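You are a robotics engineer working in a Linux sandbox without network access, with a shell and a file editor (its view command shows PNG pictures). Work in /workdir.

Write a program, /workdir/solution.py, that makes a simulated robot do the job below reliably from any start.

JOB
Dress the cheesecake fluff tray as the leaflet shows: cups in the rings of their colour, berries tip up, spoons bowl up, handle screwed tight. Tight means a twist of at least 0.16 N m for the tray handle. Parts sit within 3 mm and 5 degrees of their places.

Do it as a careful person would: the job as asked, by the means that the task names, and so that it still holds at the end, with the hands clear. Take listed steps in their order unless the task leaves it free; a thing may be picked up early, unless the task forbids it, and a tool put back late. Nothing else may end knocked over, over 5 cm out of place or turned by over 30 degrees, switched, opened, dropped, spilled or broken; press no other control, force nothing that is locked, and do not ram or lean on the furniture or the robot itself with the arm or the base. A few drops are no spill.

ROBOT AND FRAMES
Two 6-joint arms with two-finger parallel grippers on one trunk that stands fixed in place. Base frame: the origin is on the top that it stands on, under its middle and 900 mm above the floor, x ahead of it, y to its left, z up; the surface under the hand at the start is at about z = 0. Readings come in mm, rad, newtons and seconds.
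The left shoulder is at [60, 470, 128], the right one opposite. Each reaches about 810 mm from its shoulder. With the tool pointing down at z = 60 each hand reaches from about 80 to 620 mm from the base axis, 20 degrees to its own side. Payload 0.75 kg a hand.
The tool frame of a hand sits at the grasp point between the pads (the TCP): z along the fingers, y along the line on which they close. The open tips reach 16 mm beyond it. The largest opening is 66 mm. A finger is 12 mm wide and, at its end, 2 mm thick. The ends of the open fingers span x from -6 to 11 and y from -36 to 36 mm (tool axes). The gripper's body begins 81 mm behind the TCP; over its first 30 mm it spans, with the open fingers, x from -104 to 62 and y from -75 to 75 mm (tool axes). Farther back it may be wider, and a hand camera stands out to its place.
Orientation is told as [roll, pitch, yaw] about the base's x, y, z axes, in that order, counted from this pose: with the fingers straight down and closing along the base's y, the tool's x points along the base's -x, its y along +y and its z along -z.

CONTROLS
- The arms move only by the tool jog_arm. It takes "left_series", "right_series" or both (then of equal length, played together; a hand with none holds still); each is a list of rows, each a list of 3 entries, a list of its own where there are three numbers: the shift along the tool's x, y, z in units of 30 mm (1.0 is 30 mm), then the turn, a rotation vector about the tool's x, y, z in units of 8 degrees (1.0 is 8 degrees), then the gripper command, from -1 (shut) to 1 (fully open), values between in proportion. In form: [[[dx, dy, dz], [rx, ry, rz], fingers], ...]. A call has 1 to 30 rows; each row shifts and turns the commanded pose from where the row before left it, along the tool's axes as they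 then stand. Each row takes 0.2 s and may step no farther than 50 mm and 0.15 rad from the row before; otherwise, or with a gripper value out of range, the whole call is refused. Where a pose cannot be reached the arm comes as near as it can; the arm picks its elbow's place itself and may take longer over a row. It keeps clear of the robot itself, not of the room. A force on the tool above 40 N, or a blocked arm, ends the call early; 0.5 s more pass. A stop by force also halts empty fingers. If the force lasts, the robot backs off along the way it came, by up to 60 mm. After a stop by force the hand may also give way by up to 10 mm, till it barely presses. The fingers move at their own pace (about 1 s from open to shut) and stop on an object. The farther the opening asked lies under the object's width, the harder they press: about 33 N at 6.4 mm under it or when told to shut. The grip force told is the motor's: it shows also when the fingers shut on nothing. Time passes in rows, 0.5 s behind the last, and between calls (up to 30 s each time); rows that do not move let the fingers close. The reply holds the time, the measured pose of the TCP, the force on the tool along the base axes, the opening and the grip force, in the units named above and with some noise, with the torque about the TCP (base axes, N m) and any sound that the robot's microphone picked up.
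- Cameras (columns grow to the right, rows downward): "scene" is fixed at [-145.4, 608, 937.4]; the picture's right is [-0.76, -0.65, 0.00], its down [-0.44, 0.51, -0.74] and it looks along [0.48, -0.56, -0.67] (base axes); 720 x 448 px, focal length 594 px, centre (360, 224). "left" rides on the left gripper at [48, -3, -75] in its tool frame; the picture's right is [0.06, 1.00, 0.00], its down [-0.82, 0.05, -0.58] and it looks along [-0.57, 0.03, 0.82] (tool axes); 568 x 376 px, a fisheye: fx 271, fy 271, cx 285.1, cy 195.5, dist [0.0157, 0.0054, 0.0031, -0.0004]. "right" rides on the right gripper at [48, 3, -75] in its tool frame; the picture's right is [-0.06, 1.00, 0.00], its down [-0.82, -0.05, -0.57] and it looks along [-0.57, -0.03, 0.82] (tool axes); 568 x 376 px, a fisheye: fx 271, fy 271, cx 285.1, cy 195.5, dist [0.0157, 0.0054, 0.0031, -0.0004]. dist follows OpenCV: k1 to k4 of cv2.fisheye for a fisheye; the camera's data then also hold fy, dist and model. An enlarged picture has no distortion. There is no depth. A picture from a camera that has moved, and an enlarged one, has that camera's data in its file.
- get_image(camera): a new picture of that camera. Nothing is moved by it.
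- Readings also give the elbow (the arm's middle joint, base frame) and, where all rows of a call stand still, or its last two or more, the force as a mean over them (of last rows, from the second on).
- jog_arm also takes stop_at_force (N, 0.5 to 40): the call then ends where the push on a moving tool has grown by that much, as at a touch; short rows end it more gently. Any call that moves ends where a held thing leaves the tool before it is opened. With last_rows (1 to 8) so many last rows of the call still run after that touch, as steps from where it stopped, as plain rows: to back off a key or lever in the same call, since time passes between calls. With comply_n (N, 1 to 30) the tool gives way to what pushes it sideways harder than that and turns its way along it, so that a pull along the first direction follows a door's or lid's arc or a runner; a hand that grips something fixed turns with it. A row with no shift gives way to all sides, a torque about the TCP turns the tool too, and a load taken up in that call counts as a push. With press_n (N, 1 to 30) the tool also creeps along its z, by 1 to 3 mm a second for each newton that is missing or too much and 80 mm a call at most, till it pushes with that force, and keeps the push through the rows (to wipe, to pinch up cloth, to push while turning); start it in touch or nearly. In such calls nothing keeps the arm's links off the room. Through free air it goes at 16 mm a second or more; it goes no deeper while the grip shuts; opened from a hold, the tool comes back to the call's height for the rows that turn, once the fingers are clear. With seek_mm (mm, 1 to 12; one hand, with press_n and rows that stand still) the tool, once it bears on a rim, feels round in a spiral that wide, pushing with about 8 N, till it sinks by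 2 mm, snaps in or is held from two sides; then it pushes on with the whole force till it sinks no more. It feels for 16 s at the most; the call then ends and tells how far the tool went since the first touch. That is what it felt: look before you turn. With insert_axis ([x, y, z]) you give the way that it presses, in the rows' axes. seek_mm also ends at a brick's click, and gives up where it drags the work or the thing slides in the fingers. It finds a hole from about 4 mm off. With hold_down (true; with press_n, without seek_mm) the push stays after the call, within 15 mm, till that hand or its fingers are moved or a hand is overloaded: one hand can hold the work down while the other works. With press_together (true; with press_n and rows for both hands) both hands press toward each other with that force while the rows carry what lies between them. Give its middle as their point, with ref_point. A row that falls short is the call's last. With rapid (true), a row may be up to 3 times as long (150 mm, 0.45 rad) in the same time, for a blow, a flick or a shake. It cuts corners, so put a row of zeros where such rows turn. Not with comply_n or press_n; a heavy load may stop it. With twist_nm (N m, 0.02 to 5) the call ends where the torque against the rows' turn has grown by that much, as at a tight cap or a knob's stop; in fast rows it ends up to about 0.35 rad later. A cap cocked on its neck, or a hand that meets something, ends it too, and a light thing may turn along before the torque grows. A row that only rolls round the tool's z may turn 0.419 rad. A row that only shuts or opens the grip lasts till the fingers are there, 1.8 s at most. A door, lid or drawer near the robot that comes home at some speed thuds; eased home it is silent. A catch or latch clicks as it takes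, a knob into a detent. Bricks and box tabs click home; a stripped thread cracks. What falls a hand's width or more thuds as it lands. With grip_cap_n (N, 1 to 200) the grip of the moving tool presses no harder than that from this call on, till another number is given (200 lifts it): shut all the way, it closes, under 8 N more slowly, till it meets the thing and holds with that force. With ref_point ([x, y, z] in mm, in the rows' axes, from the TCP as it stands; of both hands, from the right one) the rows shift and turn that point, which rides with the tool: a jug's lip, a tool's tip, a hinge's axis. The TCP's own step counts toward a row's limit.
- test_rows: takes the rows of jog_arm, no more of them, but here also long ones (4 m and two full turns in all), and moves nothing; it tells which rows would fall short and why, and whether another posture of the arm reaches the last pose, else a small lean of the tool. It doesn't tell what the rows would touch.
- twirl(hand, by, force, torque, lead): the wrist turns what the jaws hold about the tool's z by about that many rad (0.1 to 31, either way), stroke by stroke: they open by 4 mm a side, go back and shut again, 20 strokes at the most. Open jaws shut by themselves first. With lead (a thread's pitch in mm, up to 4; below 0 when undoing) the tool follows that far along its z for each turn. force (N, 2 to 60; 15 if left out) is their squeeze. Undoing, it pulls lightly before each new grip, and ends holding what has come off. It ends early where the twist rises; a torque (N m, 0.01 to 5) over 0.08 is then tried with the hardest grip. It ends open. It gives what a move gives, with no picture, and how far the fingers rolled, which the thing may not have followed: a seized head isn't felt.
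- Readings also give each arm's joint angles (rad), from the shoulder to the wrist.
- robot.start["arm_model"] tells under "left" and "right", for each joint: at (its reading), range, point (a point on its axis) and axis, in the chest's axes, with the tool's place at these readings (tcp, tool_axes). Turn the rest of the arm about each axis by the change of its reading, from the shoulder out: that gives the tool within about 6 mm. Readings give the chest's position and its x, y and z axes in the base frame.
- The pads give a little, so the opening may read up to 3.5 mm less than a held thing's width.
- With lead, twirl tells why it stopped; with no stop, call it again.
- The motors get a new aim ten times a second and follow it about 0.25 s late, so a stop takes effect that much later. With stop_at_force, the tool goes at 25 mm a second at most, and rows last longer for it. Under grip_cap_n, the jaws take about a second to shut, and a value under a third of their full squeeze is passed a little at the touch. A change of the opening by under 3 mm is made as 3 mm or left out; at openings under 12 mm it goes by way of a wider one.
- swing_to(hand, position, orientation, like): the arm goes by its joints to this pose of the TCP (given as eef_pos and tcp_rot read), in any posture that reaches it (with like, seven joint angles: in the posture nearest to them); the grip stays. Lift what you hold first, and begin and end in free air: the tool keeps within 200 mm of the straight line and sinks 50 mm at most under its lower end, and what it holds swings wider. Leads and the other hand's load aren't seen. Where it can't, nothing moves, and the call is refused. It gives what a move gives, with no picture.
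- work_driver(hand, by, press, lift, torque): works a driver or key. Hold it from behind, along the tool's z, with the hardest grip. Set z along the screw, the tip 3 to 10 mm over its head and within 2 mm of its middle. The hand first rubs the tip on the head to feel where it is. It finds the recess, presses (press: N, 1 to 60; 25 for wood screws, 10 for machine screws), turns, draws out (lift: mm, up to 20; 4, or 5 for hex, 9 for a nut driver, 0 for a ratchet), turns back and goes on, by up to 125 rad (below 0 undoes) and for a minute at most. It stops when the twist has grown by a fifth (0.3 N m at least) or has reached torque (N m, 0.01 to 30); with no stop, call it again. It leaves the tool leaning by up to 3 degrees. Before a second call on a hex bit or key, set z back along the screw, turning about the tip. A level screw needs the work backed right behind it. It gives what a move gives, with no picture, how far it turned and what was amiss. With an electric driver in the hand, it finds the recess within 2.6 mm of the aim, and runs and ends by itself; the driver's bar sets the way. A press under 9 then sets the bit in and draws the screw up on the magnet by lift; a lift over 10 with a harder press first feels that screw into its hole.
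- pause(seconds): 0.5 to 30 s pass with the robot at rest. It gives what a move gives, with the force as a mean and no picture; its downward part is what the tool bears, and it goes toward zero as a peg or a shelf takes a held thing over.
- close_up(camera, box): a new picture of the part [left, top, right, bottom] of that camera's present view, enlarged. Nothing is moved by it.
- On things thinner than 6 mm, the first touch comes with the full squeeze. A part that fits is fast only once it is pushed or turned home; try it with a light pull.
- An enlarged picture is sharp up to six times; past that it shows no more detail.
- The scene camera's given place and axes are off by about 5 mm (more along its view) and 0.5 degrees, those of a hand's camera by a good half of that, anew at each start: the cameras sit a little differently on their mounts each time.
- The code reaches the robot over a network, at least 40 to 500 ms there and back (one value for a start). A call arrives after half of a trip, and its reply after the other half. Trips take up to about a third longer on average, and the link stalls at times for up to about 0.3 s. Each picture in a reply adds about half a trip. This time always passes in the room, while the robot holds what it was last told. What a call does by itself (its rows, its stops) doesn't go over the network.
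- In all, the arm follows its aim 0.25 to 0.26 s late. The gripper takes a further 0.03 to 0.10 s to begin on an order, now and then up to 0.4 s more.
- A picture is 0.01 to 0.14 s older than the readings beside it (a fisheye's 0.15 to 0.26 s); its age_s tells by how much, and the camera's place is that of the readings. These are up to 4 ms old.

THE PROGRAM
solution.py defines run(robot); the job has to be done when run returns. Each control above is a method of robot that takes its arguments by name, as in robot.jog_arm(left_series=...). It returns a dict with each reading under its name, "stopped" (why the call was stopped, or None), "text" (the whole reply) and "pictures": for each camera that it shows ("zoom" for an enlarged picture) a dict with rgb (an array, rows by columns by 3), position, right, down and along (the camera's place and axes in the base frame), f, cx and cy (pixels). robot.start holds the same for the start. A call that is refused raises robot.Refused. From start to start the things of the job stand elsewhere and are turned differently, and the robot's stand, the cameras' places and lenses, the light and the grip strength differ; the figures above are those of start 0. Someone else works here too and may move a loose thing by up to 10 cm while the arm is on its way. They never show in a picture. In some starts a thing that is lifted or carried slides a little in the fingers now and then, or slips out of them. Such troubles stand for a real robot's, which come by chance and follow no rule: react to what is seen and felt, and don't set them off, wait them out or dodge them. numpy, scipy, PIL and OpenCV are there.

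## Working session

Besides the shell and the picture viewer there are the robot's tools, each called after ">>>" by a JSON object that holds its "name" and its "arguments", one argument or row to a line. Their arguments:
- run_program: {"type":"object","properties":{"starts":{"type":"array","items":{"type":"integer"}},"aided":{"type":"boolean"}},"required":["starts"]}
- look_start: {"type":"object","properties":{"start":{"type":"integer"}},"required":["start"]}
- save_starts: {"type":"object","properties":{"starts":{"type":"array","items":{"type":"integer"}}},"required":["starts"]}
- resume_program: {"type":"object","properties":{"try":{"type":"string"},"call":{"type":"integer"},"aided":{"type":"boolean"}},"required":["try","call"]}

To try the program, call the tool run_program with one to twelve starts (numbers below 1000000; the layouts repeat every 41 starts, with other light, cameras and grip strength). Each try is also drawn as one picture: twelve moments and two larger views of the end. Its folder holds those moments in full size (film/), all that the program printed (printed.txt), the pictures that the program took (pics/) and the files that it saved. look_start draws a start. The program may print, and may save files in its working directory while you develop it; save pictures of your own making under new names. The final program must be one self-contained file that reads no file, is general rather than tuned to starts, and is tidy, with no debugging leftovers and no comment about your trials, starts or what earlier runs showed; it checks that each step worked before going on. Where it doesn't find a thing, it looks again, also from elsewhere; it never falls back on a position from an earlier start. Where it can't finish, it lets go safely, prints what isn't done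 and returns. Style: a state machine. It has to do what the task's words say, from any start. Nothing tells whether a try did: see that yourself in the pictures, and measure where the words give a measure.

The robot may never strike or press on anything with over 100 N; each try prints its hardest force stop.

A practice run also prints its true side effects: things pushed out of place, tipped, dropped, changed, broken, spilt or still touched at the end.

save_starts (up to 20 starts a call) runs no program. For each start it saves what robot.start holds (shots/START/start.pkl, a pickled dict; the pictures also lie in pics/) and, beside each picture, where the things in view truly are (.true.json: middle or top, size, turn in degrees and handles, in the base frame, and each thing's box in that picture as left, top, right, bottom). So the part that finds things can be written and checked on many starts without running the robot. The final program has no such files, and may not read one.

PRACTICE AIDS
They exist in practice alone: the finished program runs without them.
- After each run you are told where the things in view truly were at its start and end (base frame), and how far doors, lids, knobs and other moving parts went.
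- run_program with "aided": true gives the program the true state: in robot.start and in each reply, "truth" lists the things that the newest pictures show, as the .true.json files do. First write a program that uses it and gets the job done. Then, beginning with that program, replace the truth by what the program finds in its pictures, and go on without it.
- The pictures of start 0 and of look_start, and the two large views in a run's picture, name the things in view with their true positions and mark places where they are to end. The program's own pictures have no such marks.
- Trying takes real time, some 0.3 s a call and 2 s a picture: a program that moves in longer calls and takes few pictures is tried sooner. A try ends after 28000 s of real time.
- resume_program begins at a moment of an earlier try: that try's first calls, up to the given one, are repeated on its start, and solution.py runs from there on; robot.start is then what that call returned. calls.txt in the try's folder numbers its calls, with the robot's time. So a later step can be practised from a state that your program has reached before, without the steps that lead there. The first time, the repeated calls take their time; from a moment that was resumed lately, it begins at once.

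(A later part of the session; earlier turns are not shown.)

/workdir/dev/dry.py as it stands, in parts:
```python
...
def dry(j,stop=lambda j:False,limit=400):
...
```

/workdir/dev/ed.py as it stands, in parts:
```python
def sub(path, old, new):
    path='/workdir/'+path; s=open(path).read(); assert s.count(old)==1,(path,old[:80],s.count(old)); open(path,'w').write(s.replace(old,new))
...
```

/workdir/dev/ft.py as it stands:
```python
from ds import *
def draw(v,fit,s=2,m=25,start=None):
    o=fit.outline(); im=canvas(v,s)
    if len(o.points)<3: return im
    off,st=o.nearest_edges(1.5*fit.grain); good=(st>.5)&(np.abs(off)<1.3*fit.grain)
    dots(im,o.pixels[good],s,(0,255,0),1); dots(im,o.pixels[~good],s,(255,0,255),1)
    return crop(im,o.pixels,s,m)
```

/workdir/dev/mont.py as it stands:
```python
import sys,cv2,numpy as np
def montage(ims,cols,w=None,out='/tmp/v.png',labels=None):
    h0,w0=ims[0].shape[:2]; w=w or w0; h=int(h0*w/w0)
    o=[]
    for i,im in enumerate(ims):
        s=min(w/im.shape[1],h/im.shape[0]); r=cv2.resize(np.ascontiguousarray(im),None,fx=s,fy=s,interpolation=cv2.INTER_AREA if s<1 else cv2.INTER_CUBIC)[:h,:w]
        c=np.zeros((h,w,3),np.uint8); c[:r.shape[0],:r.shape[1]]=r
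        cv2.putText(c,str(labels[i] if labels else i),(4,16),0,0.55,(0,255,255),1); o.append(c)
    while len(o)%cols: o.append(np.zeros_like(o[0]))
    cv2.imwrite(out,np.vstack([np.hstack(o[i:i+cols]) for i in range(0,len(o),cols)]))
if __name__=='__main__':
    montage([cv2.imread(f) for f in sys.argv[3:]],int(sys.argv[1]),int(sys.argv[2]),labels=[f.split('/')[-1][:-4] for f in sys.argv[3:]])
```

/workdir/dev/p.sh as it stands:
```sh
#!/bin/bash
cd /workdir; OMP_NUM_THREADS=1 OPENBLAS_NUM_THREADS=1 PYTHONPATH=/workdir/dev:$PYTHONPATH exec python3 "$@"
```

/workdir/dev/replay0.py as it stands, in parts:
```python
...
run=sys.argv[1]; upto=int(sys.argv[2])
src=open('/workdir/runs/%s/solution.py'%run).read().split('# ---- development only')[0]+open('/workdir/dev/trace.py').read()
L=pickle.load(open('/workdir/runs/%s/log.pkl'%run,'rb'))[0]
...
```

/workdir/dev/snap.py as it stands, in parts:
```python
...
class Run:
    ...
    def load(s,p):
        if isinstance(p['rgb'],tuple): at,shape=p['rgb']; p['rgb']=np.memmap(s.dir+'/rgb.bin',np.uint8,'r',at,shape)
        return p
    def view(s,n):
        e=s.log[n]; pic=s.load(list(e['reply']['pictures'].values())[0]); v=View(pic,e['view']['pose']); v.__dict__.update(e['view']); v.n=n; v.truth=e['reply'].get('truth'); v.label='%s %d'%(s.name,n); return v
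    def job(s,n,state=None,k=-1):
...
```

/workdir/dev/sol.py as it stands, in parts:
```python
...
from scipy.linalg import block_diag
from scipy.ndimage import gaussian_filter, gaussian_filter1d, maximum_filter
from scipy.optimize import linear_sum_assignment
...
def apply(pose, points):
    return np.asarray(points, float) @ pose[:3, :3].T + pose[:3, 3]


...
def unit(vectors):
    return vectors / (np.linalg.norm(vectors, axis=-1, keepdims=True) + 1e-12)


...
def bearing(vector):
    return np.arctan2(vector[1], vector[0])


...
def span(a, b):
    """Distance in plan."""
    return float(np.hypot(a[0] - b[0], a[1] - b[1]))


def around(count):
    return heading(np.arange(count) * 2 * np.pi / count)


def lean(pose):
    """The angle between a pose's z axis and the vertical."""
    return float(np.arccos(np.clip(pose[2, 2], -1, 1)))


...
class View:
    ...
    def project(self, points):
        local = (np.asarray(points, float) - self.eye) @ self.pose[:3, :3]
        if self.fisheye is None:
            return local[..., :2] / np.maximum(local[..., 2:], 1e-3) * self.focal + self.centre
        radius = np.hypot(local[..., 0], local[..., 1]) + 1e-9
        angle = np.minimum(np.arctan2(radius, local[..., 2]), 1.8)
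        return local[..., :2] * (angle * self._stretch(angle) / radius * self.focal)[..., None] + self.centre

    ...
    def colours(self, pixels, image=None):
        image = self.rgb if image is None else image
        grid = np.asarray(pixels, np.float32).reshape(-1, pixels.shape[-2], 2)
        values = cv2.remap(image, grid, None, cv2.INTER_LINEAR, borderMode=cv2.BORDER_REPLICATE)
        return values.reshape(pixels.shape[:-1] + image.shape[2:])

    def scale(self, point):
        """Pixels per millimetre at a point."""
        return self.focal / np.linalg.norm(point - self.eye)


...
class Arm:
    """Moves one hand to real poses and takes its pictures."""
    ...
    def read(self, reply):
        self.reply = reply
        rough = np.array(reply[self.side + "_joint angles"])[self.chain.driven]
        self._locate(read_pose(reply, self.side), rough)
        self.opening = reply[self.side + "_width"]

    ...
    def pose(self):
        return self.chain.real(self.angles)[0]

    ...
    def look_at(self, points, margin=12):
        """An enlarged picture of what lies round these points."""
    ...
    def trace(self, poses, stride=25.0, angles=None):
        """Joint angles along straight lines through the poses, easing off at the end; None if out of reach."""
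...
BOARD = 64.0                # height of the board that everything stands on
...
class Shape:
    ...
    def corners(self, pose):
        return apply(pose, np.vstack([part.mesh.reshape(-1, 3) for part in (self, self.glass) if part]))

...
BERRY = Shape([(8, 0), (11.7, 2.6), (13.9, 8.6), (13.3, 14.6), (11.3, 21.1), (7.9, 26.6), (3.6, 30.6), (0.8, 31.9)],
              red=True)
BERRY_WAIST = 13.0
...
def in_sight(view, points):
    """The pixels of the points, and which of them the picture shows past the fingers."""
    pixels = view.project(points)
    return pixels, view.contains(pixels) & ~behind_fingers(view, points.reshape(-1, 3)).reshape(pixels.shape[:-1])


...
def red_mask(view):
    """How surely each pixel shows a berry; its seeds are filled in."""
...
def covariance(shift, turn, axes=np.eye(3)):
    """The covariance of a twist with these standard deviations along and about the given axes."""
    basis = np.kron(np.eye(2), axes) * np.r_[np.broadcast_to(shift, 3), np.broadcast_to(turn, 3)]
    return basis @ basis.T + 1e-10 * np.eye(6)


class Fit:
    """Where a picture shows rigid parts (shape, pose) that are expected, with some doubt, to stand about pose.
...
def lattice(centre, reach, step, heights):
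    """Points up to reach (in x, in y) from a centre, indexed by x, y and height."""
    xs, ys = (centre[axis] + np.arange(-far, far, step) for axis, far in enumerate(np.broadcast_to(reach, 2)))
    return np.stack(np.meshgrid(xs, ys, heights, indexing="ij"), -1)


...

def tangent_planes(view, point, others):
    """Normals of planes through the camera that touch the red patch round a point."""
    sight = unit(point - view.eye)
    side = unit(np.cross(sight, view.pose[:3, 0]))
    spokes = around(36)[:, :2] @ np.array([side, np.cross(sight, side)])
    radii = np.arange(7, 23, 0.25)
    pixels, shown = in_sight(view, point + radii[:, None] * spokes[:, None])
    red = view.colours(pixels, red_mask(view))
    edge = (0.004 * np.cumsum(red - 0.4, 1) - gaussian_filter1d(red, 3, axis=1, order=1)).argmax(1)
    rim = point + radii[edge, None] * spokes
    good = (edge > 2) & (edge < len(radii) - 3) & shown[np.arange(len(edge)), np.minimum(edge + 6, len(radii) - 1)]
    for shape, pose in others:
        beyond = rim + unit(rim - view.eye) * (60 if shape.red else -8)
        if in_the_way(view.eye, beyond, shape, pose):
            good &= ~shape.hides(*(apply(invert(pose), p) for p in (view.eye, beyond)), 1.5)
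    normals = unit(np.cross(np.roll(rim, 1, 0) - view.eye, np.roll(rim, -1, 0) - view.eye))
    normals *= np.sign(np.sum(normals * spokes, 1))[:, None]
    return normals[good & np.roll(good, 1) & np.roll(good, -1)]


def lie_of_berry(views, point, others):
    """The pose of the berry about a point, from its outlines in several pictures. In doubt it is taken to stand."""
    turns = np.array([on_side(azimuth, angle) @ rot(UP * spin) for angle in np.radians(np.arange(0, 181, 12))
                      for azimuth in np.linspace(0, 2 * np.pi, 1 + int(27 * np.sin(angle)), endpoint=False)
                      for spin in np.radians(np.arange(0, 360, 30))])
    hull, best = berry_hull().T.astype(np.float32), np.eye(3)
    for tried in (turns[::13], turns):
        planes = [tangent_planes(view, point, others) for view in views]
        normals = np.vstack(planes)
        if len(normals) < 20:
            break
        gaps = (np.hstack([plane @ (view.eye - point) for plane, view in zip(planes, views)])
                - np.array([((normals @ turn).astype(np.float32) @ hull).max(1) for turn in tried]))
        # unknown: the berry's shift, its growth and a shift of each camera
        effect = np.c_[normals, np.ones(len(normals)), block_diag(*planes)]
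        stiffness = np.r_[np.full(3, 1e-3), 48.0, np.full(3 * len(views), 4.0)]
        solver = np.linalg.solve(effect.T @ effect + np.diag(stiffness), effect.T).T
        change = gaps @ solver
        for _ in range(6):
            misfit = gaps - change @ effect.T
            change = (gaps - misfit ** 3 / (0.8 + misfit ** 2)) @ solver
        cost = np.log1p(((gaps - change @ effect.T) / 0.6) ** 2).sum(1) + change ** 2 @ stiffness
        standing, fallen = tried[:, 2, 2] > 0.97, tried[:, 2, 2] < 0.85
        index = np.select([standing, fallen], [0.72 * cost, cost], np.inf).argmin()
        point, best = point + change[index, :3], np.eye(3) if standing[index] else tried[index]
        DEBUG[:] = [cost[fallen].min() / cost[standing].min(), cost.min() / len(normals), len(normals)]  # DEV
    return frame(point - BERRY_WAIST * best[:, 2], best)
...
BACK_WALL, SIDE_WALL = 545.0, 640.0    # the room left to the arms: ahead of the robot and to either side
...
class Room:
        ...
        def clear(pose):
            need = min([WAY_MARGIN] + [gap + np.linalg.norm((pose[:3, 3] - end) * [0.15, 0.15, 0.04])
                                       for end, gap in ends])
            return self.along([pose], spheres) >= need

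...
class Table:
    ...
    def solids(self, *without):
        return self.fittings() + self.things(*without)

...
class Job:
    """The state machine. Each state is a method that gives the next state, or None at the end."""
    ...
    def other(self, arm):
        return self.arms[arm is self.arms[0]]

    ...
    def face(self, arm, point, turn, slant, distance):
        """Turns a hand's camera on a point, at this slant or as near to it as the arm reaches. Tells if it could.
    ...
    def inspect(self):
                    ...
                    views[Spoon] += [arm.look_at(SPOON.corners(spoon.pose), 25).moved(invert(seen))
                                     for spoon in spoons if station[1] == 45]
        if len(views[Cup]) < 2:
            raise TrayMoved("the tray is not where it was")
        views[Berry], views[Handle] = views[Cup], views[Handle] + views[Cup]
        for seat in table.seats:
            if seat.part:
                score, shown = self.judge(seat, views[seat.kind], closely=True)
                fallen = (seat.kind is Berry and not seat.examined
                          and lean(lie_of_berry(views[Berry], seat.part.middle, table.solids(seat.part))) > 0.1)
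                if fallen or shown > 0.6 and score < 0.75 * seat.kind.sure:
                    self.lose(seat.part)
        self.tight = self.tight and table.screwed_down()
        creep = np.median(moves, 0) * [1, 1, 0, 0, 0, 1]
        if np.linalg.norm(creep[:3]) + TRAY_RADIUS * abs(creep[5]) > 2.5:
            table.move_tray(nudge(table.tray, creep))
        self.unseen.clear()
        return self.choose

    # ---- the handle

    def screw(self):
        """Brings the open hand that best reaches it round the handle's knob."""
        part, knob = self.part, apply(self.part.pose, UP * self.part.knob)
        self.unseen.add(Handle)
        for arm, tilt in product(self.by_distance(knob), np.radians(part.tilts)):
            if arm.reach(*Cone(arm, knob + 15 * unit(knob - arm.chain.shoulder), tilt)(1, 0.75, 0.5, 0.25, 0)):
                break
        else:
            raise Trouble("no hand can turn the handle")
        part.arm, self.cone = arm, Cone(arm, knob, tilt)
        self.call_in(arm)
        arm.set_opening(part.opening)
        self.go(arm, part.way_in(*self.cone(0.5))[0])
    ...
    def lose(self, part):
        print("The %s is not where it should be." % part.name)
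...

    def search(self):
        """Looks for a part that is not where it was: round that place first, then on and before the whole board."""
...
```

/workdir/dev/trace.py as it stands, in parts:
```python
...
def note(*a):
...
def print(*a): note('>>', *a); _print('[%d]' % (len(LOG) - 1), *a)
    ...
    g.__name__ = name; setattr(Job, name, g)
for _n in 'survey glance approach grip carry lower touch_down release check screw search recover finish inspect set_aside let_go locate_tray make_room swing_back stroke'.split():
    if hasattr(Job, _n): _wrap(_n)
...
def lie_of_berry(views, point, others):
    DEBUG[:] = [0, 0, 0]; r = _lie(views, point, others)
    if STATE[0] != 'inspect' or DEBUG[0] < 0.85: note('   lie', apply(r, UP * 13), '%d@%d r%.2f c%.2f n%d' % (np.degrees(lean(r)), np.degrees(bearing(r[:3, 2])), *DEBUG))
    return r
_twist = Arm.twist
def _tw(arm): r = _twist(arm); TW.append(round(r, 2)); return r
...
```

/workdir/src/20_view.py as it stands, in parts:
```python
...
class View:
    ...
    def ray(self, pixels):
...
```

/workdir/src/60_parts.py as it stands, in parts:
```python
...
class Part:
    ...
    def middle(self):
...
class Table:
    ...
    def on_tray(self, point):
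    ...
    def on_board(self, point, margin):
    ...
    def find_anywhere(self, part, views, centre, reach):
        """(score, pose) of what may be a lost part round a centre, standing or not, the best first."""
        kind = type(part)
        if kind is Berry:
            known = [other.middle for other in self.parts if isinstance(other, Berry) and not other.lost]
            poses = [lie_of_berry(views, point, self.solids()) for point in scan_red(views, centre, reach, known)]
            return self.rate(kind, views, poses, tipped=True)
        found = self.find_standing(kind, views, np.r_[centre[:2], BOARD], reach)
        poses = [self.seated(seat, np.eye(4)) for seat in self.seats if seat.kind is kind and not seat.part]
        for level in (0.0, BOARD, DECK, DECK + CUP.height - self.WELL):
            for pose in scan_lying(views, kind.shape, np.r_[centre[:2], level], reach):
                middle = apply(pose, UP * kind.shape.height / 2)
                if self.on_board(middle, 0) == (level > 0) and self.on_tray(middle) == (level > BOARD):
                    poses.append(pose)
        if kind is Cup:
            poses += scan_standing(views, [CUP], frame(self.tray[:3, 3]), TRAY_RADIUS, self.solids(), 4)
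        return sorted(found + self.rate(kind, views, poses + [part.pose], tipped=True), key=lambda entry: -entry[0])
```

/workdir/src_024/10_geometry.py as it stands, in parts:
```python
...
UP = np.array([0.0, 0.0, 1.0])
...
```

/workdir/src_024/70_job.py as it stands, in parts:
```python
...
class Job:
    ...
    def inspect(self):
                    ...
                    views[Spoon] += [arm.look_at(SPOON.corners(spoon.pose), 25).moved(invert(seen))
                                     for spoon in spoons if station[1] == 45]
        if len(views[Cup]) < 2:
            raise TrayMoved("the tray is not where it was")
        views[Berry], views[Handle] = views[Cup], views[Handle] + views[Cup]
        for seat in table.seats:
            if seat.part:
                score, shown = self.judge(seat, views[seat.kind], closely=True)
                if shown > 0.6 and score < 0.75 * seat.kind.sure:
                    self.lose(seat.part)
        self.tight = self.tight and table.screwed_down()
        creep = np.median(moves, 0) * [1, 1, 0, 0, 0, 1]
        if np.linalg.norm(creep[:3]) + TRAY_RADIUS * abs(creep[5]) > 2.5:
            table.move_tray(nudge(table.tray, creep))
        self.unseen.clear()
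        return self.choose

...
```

View /tmp/v.png

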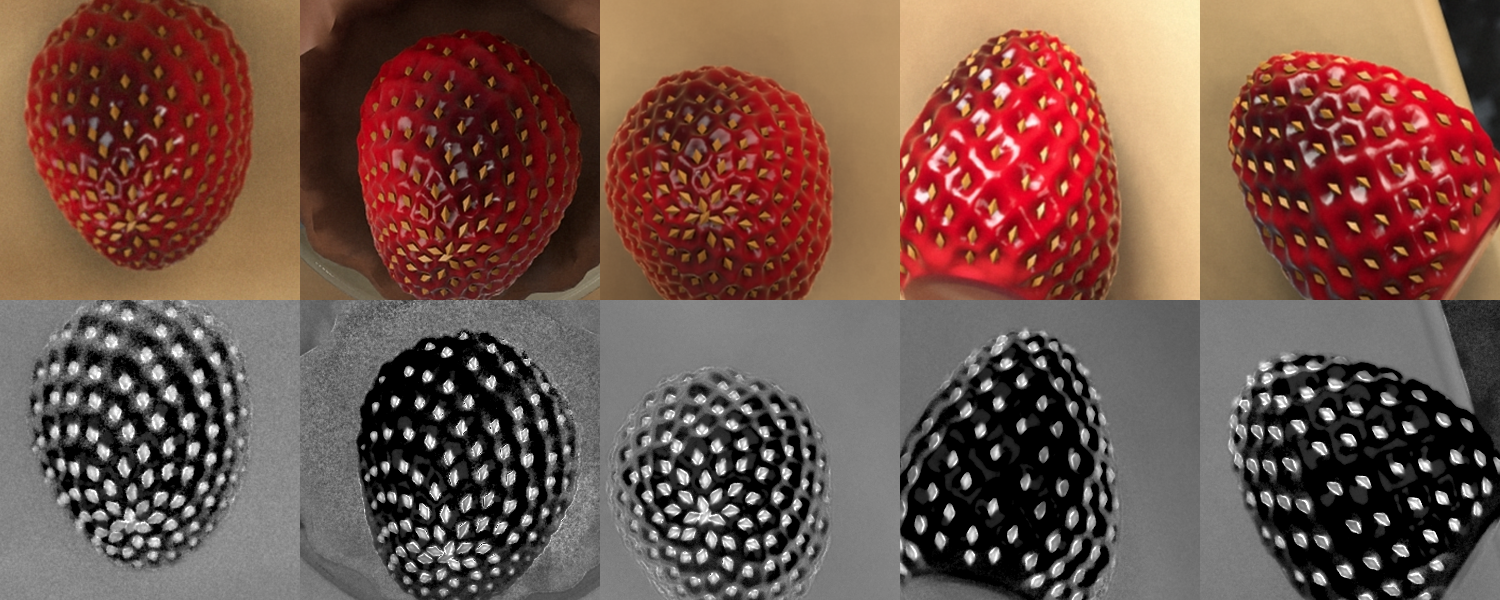

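```bash
cd /workdir; cat > dev/seeds.py <<'EOF'
from snap import *
def seed_cover(view, tip):
    """The greatest share of the skin that seeds cover about a point of a berry."""
    sight = unit(tip - view.eye)
    side = unit(np.cross(sight, view.pose[:3, 0]))
    flat = lattice([0, 0], 9.0, 0.15, [0.0])[:, :, 0, :2]
    pixels, shown = in_sight(view, tip + flat @ np.array([side, np.cross(sight, side)]))
    rgb = cv2.GaussianBlur(view.colours(pixels), (0, 0), 1.0)
    yellow = np.log((rgb[..., 1] + 8) / (rgb[..., 2] + 8))
    low, high = (operation(yellow, np.ones((W, W))) for operation in (cv2.erode, cv2.dilate))
    seeds = (yellow > low+SH*(high-low)) & (high - low > CT) & shown
    return cv2.GaussianBlur(np.float32(seeds), (0, 0), BL/.15)[np.linalg.norm(flat, axis=-1) < RR].max()
if __name__=='__main__':
  D=pickle.load(open('/tmp/bds.pkl','rb'))
  for o in D:
    v=o['view']; v.rgb=v.rgb.astype(np.float32); c=o['c']; m=red_mask(v)>.5
    for _ in range(4):
        px=v.project(c); Y,X=np.mgrid[:m.shape[0],:m.shape[1]]; k=m&(np.hypot(X-px[0],Y-px[1])<17*v.scale(c))
        if k.sum()>50: c=v.eye+v.ray(np.array([X[k].mean(),Y[k].mean()]))*np.linalg.norm(c-v.eye)
    o['m']=c; d=v.eye-c; o['slant']=np.degrees(np.arccos(d[2]/np.linalg.norm(d)))
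  np.set_printoptions(precision=2)
  for W,SH,CT,BL,RR in ((25,.5,.2,1.5,2.5),(25,.6,.2,1.5,2.5),(35,.6,.2,1.5,2.5),(35,.6,.2,1.0,2.5),(35,.6,.2,2.0,2.5),(35,.7,.2,1.5,2.5),(51,.6,.2,1.5,2.5)):
    R=np.array([(o['tilt'],o['slant'],seed_cover(o['view'],o['m']+UP*17)) for o in D]); out=''
    for lo,hi in((0,20),(20,33),(33,60)):
        k=(R[:,1]>=lo)&(R[:,1]<hi); u=R[k&(R[:,0]<8),2]; d=R[k&(R[:,0]>60),2]; m=R[k&(R[:,0]>25)&(R[:,0]<60),2]
        out+=' | up%d %s fallen%d %s mid %s'%(len(u),np.percentile(u,[0,10,50]),len(d),np.percentile(d,[50,100]),np.percentile(m,[50,100]) if len(m) else '')
    print(W,SH,BL,RR,out)
EOF
bash dev/p.sh dev/seeds.py
```

```text
25 0.5 1.5 2.5  | up18 [0.49 0.49 0.52] fallen9 [0.43 0.63] mid [0.32 0.39] | up39 [0.4  0.43 0.54] fallen18 [0.46 0.63] mid [0.43 0.64] | up69 [0.41 0.55 0.59] fallen4 [0.45 0.47] mid 
25 0.6 1.5 2.5  | up18 [0.4  0.41 0.44] fallen9 [0.28 0.44] mid [0.24 0.26] | up39 [0.33 0.35 0.44] fallen18 [0.3  0.45] mid [0.3  0.43] | up69 [0.26 0.4  0.47] fallen4 [0.3  0.32] mid 
35 0.6 1.5 2.5  | up18 [0.42 0.43 0.46] fallen9 [0.28 0.53] mid [0.24 0.27] | up39 [0.33 0.36 0.45] fallen18 [0.3  0.47] mid [0.31 0.43] | up69 [0.26 0.42 0.49] fallen4 [0.32 0.32] mid 
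35 0.6 1.0 2.5  | up18 [0.5  0.51 0.56] fallen9 [0.34 0.7 ] mid [0.29 0.31] | up39 [0.4  0.43 0.56] fallen18 [0.37 0.56] mid [0.31 0.42] | up69 [0.3  0.52 0.6 ] fallen4 [0.38 0.39] mid 
35 0.6 2.0 2.5  | up18 [0.37 0.39 0.4 ] fallen9 [0.27 0.45] mid [0.24 0.3 ] | up39 [0.3  0.32 0.41] fallen18 [0.31 0.48] mid [0.3  0.42] | up69 [0.24 0.38 0.45] fallen4 [0.3  0.32] mid 
35 0.7 1.5 2.5  | up18 [0.3  0.33 0.36] fallen9 [0.19 0.24] mid [0.19 0.21] | up39 [0.23 0.25 0.31] fallen18 [0.22 0.37] mid [0.22 0.31] | up69 [0.15 0.26 0.32] fallen4 [0.22 0.24] mid 
51 0.6 1.5 2.5  | up18 [0.44 0.46 0.48] fallen9 [0.26 0.56] mid [0.24 0.29] | up39 [0.35 0.38 0.48] fallen18 [0.31 0.52] mid [0.31 0.47] | up69 [0.27 0.47 0.55] fallen4 [0.31 0.33] mid 
```

```bash
cd /workdir; cat > dev/seeds2.py <<'EOF'
from snap import *
def seed_density(view, tip):
    sight = unit(tip - view.eye)
    side = unit(np.cross(sight, view.pose[:3, 0]))
    flat = lattice([0, 0], 10.0, 0.15, [0.0])[:, :, 0, :2]
    pixels, shown = in_sight(view, tip + flat @ np.array([side, np.cross(sight, side)]))
    r, g, b = cv2.split(cv2.GaussianBlur(view.colours(pixels), (0, 0), B0))
    yellow = (g - b) / (cv2.GaussianBlur(r, (0, 0), 8) + 10)
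    low, high = (operation(yellow, np.ones((W, W))) for operation in (cv2.erode, cv2.dilate))
    if MODE: seeds = (yellow == cv2.dilate(yellow, np.ones((5, 5)))) & (yellow > low + SH * (high - low)); seeds=seeds/.15**2
    else: seeds = (yellow > low+SH*(high-low))
    return cv2.GaussianBlur(np.float32(seeds*(high-low>.08)*shown), (0, 0), BL/.15)[np.linalg.norm(flat, axis=-1) < RR].max()
D=pickle.load(open('/tmp/bds.pkl','rb'))
for o in D:
    v=o['view']; v.rgb=v.rgb.astype(np.float32); c=o['c']; m=red_mask(v)>.5
    for _ in range(4):
        px=v.project(c); Y,X=np.mgrid[:m.shape[0],:m.shape[1]]; k=m&(np.hypot(X-px[0],Y-px[1])<17*v.scale(c))
        if k.sum()>50: c=v.eye+v.ray(np.array([X[k].mean(),Y[k].mean()]))*np.linalg.norm(c-v.eye)
    o['m']=c; d=v.eye-c; o['slant']=np.degrees(np.arccos(d[2]/np.linalg.norm(d)))
np.set_printoptions(precision=2); D=[o for o in D if o['slant']<33]
for MODE,B0,W,SH,BL,RR in ((0,1,31,.5,1.5,2.5),(0,1,31,.6,1.5,2.5),(0,1,31,.6,1.2,3),(0,1,31,.4,1.5,3),(1,1.5,31,.5,2,2.5),(1,2,31,.5,2,2.5),(1,2,31,.4,2.5,2.5),(0,1,31,.5,1.5,3.5)):
    R=np.array([(o['tilt'],o['slant'],seed_density(o['view'],o['m']+UP*17)) for o in D]); out=''
    for lo,hi in((0,20),(20,33)):
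        k=(R[:,1]>=lo)&(R[:,1]<hi); u=R[k&(R[:,0]<8),2]; d=R[k&(R[:,0]>60),2]; m=R[k&(R[:,0]>25)&(R[:,0]<60),2]
        out+=' | up %s fallen %s mid %s'%(np.percentile(u,[0,10,50]),np.percentile(d,[50,90,100]),np.percentile(m,[50,100]) if len(m) else '')
    print(MODE,B0,SH,BL,RR,out)
EOF
bash dev/p.sh dev/seeds2.py; grep -A1 EPILOGUE runs/025_start20/notes.txt | head -3
```

```text
0 1 0.5 1.5 2.5  | up [0.29 0.29 0.31] fallen [0.11 0.14 0.16] mid [0.13 0.14] | up [0.27 0.28 0.31] fallen [0.15 0.18 0.28] mid [0.18 0.32]
0 1 0.6 1.5 2.5  | up [0.22 0.22 0.23] fallen [0.08 0.1  0.11] mid [0.09 0.1 ] | up [0.2  0.2  0.23] fallen [0.1  0.14 0.22] mid [0.13 0.28]
0 1 0.6 1.2 3  | up [0.25 0.26 0.28] fallen [0.1  0.12 0.13] mid [0.1  0.11] | up [0.23 0.24 0.27] fallen [0.12 0.16 0.27] mid [0.15 0.37]
0 1 0.4 1.5 3  | up [0.37 0.38 0.39] fallen [0.15 0.21 0.24] mid [0.17 0.2 ] | up [0.36 0.37 0.39] fallen [0.21 0.28 0.4 ] mid [0.28 0.48]
1 1.5 0.5 2 2.5  | up [0.29 0.29 0.3 ] fallen [0.09 0.12 0.14] mid [0.14 0.16] | up [0.29 0.31 0.34] fallen [0.14 0.17 0.21] mid [0.19 0.24]
1 2 0.5 2 2.5  | up [0.26 0.26 0.3 ] fallen [0.09 0.12 0.14] mid [0.14 0.16] | up [0.25 0.28 0.31] fallen [0.13 0.17 0.17] mid [0.18 0.23]
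1 2 0.4 2.5 2.5  | up [0.25 0.25 0.28] fallen [0.1  0.12 0.15] mid [0.14 0.16] | up [0.24 0.26 0.28] fallen [0.12 0.15 0.17] mid [0.18 0.24]
0 1 0.5 1.5 3.5  | up [0.29 0.29 0.31] fallen [0.12 0.17 0.2 ] mid [0.13 0.15] | up [0.28 0.29 0.31] fallen [0.16 0.24 0.42] mid [0.28 0.5 ]
1469 EPILOGUE cocoa
1482    lie [395.1  28.2 146.7] 0@0 r1.25 c0.51 n216
1482 EPILOGUE vanilla
```

```bash
cd /workdir; cat > /tmp/e1.py <<'EOF'
from ed import *
sub('src/47_scan.py','''def lie_of_berry(views, point, others):
    """The pose of the berry about a point, from its outlines in several pictures. In doubt it is taken to stand."""
''','''def seed_density(view, point):
    """The most seeds to the square millimetre that an enlarged picture shows about a point of a berry's skin."""
    step = 0.15
    flat = lattice([0, 0], 10.0, step, [0.0])[:, :, 0, :2]
    red, green, blue = cv2.split(gaussian_filter(view.colours(view.project(point + flat @ across(view, point))),
                                                 (2, 2, 0)))
    yellow = (green - blue) / (gaussian_filter(red, 8) + 10)
    low, high = minimum_filter(yellow, 31), maximum_filter(yellow, 31)
    seeds = (yellow == maximum_filter(yellow, 5)) & (yellow > (low + high) / 2) & (high > low + 0.08)
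    return gaussian_filter(seeds / step ** 2, 2.0 / step)[np.linalg.norm(flat, axis=-1) < 2.8].max()


def tip_is_up(views, waist):
    """Whether pictures from above show the crowded seeds of a berry's tip over its waist; None if they cannot."""
    tip = waist + UP * (BERRY.height - BERRY_WAIST - 1)
    densities = [seed_density(view, tip) for view in views if view.scale(tip) > 3
                 and unit(view.eye - tip)[2] > 0.8 and in_sight(view, tip + 4 * around(6))[1].all()]
    return bool(np.median(densities) > 0.21) if densities else None


def lie_of_berry(views, point, others):
    """The pose of the berry about a point, from its outlines in several pictures and from its seeds."""
''')
sub('src/47_scan.py','''    sight = unit(point - view.eye)
    side = unit(np.cross(sight, view.pose[:3, 0]))
    spokes = around(36)[:, :2] @ np.array([side, np.cross(sight, side)])
''','''    spokes = around(36)[:, :2] @ across(view, point)
''')
sub('src/47_scan.py','''def tangent_planes(''','''def across(view, point):
    """Two axes square to the line of sight to a point."""
    sight = unit(point - view.eye)
    side = unit(np.cross(sight, view.pose[:3, 0]))
    return np.array([side, np.cross(sight, side)])


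def tangent_planes(''')
sub('src/47_scan.py','''        index = np.select([standing, fallen], [0.72 * cost, cost], np.inf).argmin()
''','''        doubt = {True: 0.4, None: 0.9, False: 1.15}[tip_is_up(views, point + change[cost.argmin(), :3])]
        index = np.select([standing, fallen], [doubt * cost, cost], np.inf).argmin()
''')
sub('src/47_scan.py','cost.min() / len(normals), len(normals)]','cost.min() / len(normals), len(normals), doubt]')
sub('src/10_geometry.py','gaussian_filter1d, maximum_filter','gaussian_filter1d, maximum_filter, minimum_filter')
sub('src/70_job.py','''                fallen = (seat.kind is Berry and not seat.examined
                          and lean(lie_of_berry(views[Berry], seat.part.middle, table.solids(seat.part))) > 0.1)
                if fallen or shown > 0.6 and score < 0.75 * seat.kind.sure:
                    self.lose(seat.part)
''','''                if shown > 0.6 and score < 0.75 * seat.kind.sure:
                    self.lose(seat.part)
''')
sub('src/70_job.py','''        self.unseen.clear()
        return self.choose
''','''        self.unseen.clear()
        return self.view_berries

    def view_berries(self):
        """Looks straight down on each berry on the tray, to see that its tip is up."""
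        seats = [seat for seat in self.table.seats if seat.kind is Berry and seat.part and not seat.examined]
        arm = min(self.arms, key=lambda arm: span(arm.pose[:3, 3], self.table.tray[:3, 3]))
        for berry in [seat.part for seat in seats]:
            if not self.face(arm, berry.middle, 0, 5, 190):
                arm = self.other(arm)
                self.face(arm, berry.middle, 0, 5, 190)
            view = arm.look_at(BERRY.corners(berry.pose), 25)
            fit = Fit(view, [(BERRY, berry.pose)], berry.pose, covariance([3, 3, 1], 0.01), self.table.solids(berry))
            if not tip_is_up([view], apply(fit.pose, UP * BERRY_WAIST)):
                self.lose(berry)
        return self.choose
''')
sub('dev/trace.py',"DEBUG[:] = [0, 0, 0]","DEBUG[:] = [0, 0, 0, 0]")
sub('dev/trace.py',"r%.2f c%.2f n%d'","r%.2f c%.2f n%d d%.2f'")
sub('dev/trace.py',"swing_back stroke'.split()","swing_back stroke view_berries'.split()")
sub('dev/trace.py',"_twist = Arm.twist","""_sd = seed_density
def seed_density(view, point):
    r = _sd(view, point); note('   seeds', r, 'slant %d' % np.degrees(np.arccos(unit(view.eye - point)[2])), 'scale %.1f' % view.scale(point)); return r
_twist = Arm.twist""")
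EOF
bash dev/p.sh /tmp/e1.py; cat > /tmp/t.py <<'EOF'
from snap import *
import sol
def pics(r,a,b,name=None): return [r.view(n) for n in range(a,b+1) if r.log[n]['name']=='close_up']
def show(V,pt,o):
    t=time.time(); p=lie_of_berry(V,np.array(pt,float),o); return '%d@%d r%.2f c%.2f n%d d%.2f %.1fs'%(np.degrees(lean(p)),np.degrees(bearing(p[:3,2])),*sol.DEBUG,time.time()-t)+' '+' '.join('%.2f'%seed_density(v,apply(p,UP*13)+UP*18) for v in V)
r=Run('025_start14'); print('fallen',show(pics(r,644,649),(367,-223,77),r.job(637,'search').table.solids()))
r=Run('025_start15'); print('wedged',show(pics(r,570,584),(363,-85,118),r.job(556,'search').table.solids()))
import re
for name in ('025_start20','025_start21'):
    r=Run(name); L=open(r.dir+'/notes.txt').read().split('\n')
    for a,b in zip(L,L[1:]):
        if 'EPILOGUE' in a:
            p=np.array(re.search(r'\[(.*?)\]',b).group(1).split(),float); print(name,show(pics(r,int(a.split()[0]),int(b.split()[0])),p,[]))
EOF
bash dev/py.sh /tmp/t.py; cat dev/dry.py | head -30 | cut -c1-220
```

```text
fallen 108@-166 r0.77 c0.64 n108 d1.15 0.5s 0.20 0.11 0.14
wedged 119@-135 r0.51 c0.57 n120 d1.15 0.6s 0.16 0.11 0.14 0.21 0.15 0.15
025_start20 0@0 r1.30 c0.50 n216 d0.40 0.8s 0.32 0.37 0.34 0.27 0.29 0.26
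025_start20 0@0 r1.98 c0.38 n216 d0.40 0.8s 0.01 0.29 0.29 0.34 0.29 0.31 0.27
025_start20 0@0 r0.75 c1.20 n216 d0.40 0.8s 0.00 0.27 0.28 0.32 0.28 0.27 0.30
025_start21 0@0 r1.86 c0.49 n180 d0.40 0.7s 0.30 0.29 0.31 0.23 0.27
025_start21 0@0 r2.73 c0.24 n185 d0.40 0.7s 0.00 0.30 0.30 0.31 0.26 0.27
025_start21 0@0 r1.32 c0.77 n216 d0.40 0.8s 0.00 0.33 0.26 0.31 0.24 0.29 0.31
"""kinematic dry run of the state machine from a snapshot: beliefs are the truth"""
from snap import *
import sol,builtins
LOGS=[]
def _move(arm,*poses,stride=25.0,free=True):
    path=arm.trace(poses,stride)
    if path is None: raise Trouble('cannot reach')
    arm.angles=path[-1]; arm.rows=getattr(arm,'rows',0)+len(path)
def _open(arm,opening,force=200):
    arm.opening=opening if opening else np.mean(JOB[0].part.widths)+(3 if isinstance(JOB[0].part,Handle) else 0)
Arm.move=_move; Arm.set_opening=_open; Arm.look=lambda a:None; Arm.look_at=lambda a,*k:None; Arm.twist=lambda a:1.0
Job.sight_part=lambda j,v:True; Job.roll_call=lambda j,*a:True; Job.sight_seat=lambda j,*a:np.eye(4)
def _aim(j): j.goal=frame(j.table.spot(j.seat),j.goal[:3,:3]); return True
def _check(j): j.seat.done=True; return j.choose
def _inspect(j): j.unseen.clear(); return j.choose
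def _search(j):
    p=j.part; p.lost=False; p.pose=upright(p.pose) if lean(p.pose)<.3 else p.pose; j.barred.clear(); return j.choose
def _screw(j): j.tight=True; return j.choose
Job.aim=_aim; Job.check=_check; Job.inspect=_inspect; Job.search=_search; Job.screw=_screw
JOB=[None]
def upgrade(j):
    j.errands=[]; j.strokes=0; j.cone=None
    for p in j.table.parts: p.opening=p.openings[0]
    for s in j.table.seats:
        s.put=getattr(s,'put',None); s.examined=False
        if s.kind is Berry: s.place[2]=Table.DISH-Table.WELL
    return j
def dry(j,stop=lambda j:False,limit=400):
    JOB[0]=j; state=j.choose; out=[]; t=time.process_time(); tag=''
    for _ in range(limit):
```

```bash
cd /workdir; cat > /tmp/e1.py <<'EOF'
from ed import *
sub('src/60_parts.py','''                if self.on_board(middle, 0) == (level > 0) and self.on_tray(middle) == (level > BOARD):
''','''                if (self.on_board(middle, 0) == (level > 0) and self.on_tray(middle) == (level > BOARD)
                        and middle[0] < BACK_WALL - 30):
''')
sub('dev/dry.py',"Job.aim=_aim;","Job.view_berries=lambda j:j.choose; Job.aim=_aim;")
EOF
bash dev/p.sh /tmp/e1.py; bash dev/build.sh dev/trace.py; bash dev/py.sh dev/lint.py | head; rm -rf src_025; cp -r src src_026; df -h /workdir | tail -1; du -sh runs
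```

```text
undefined set()
unused [] []
attrs? set()
long []
/dev/vda        252G   13G   69G  16% /
11G	runs
```

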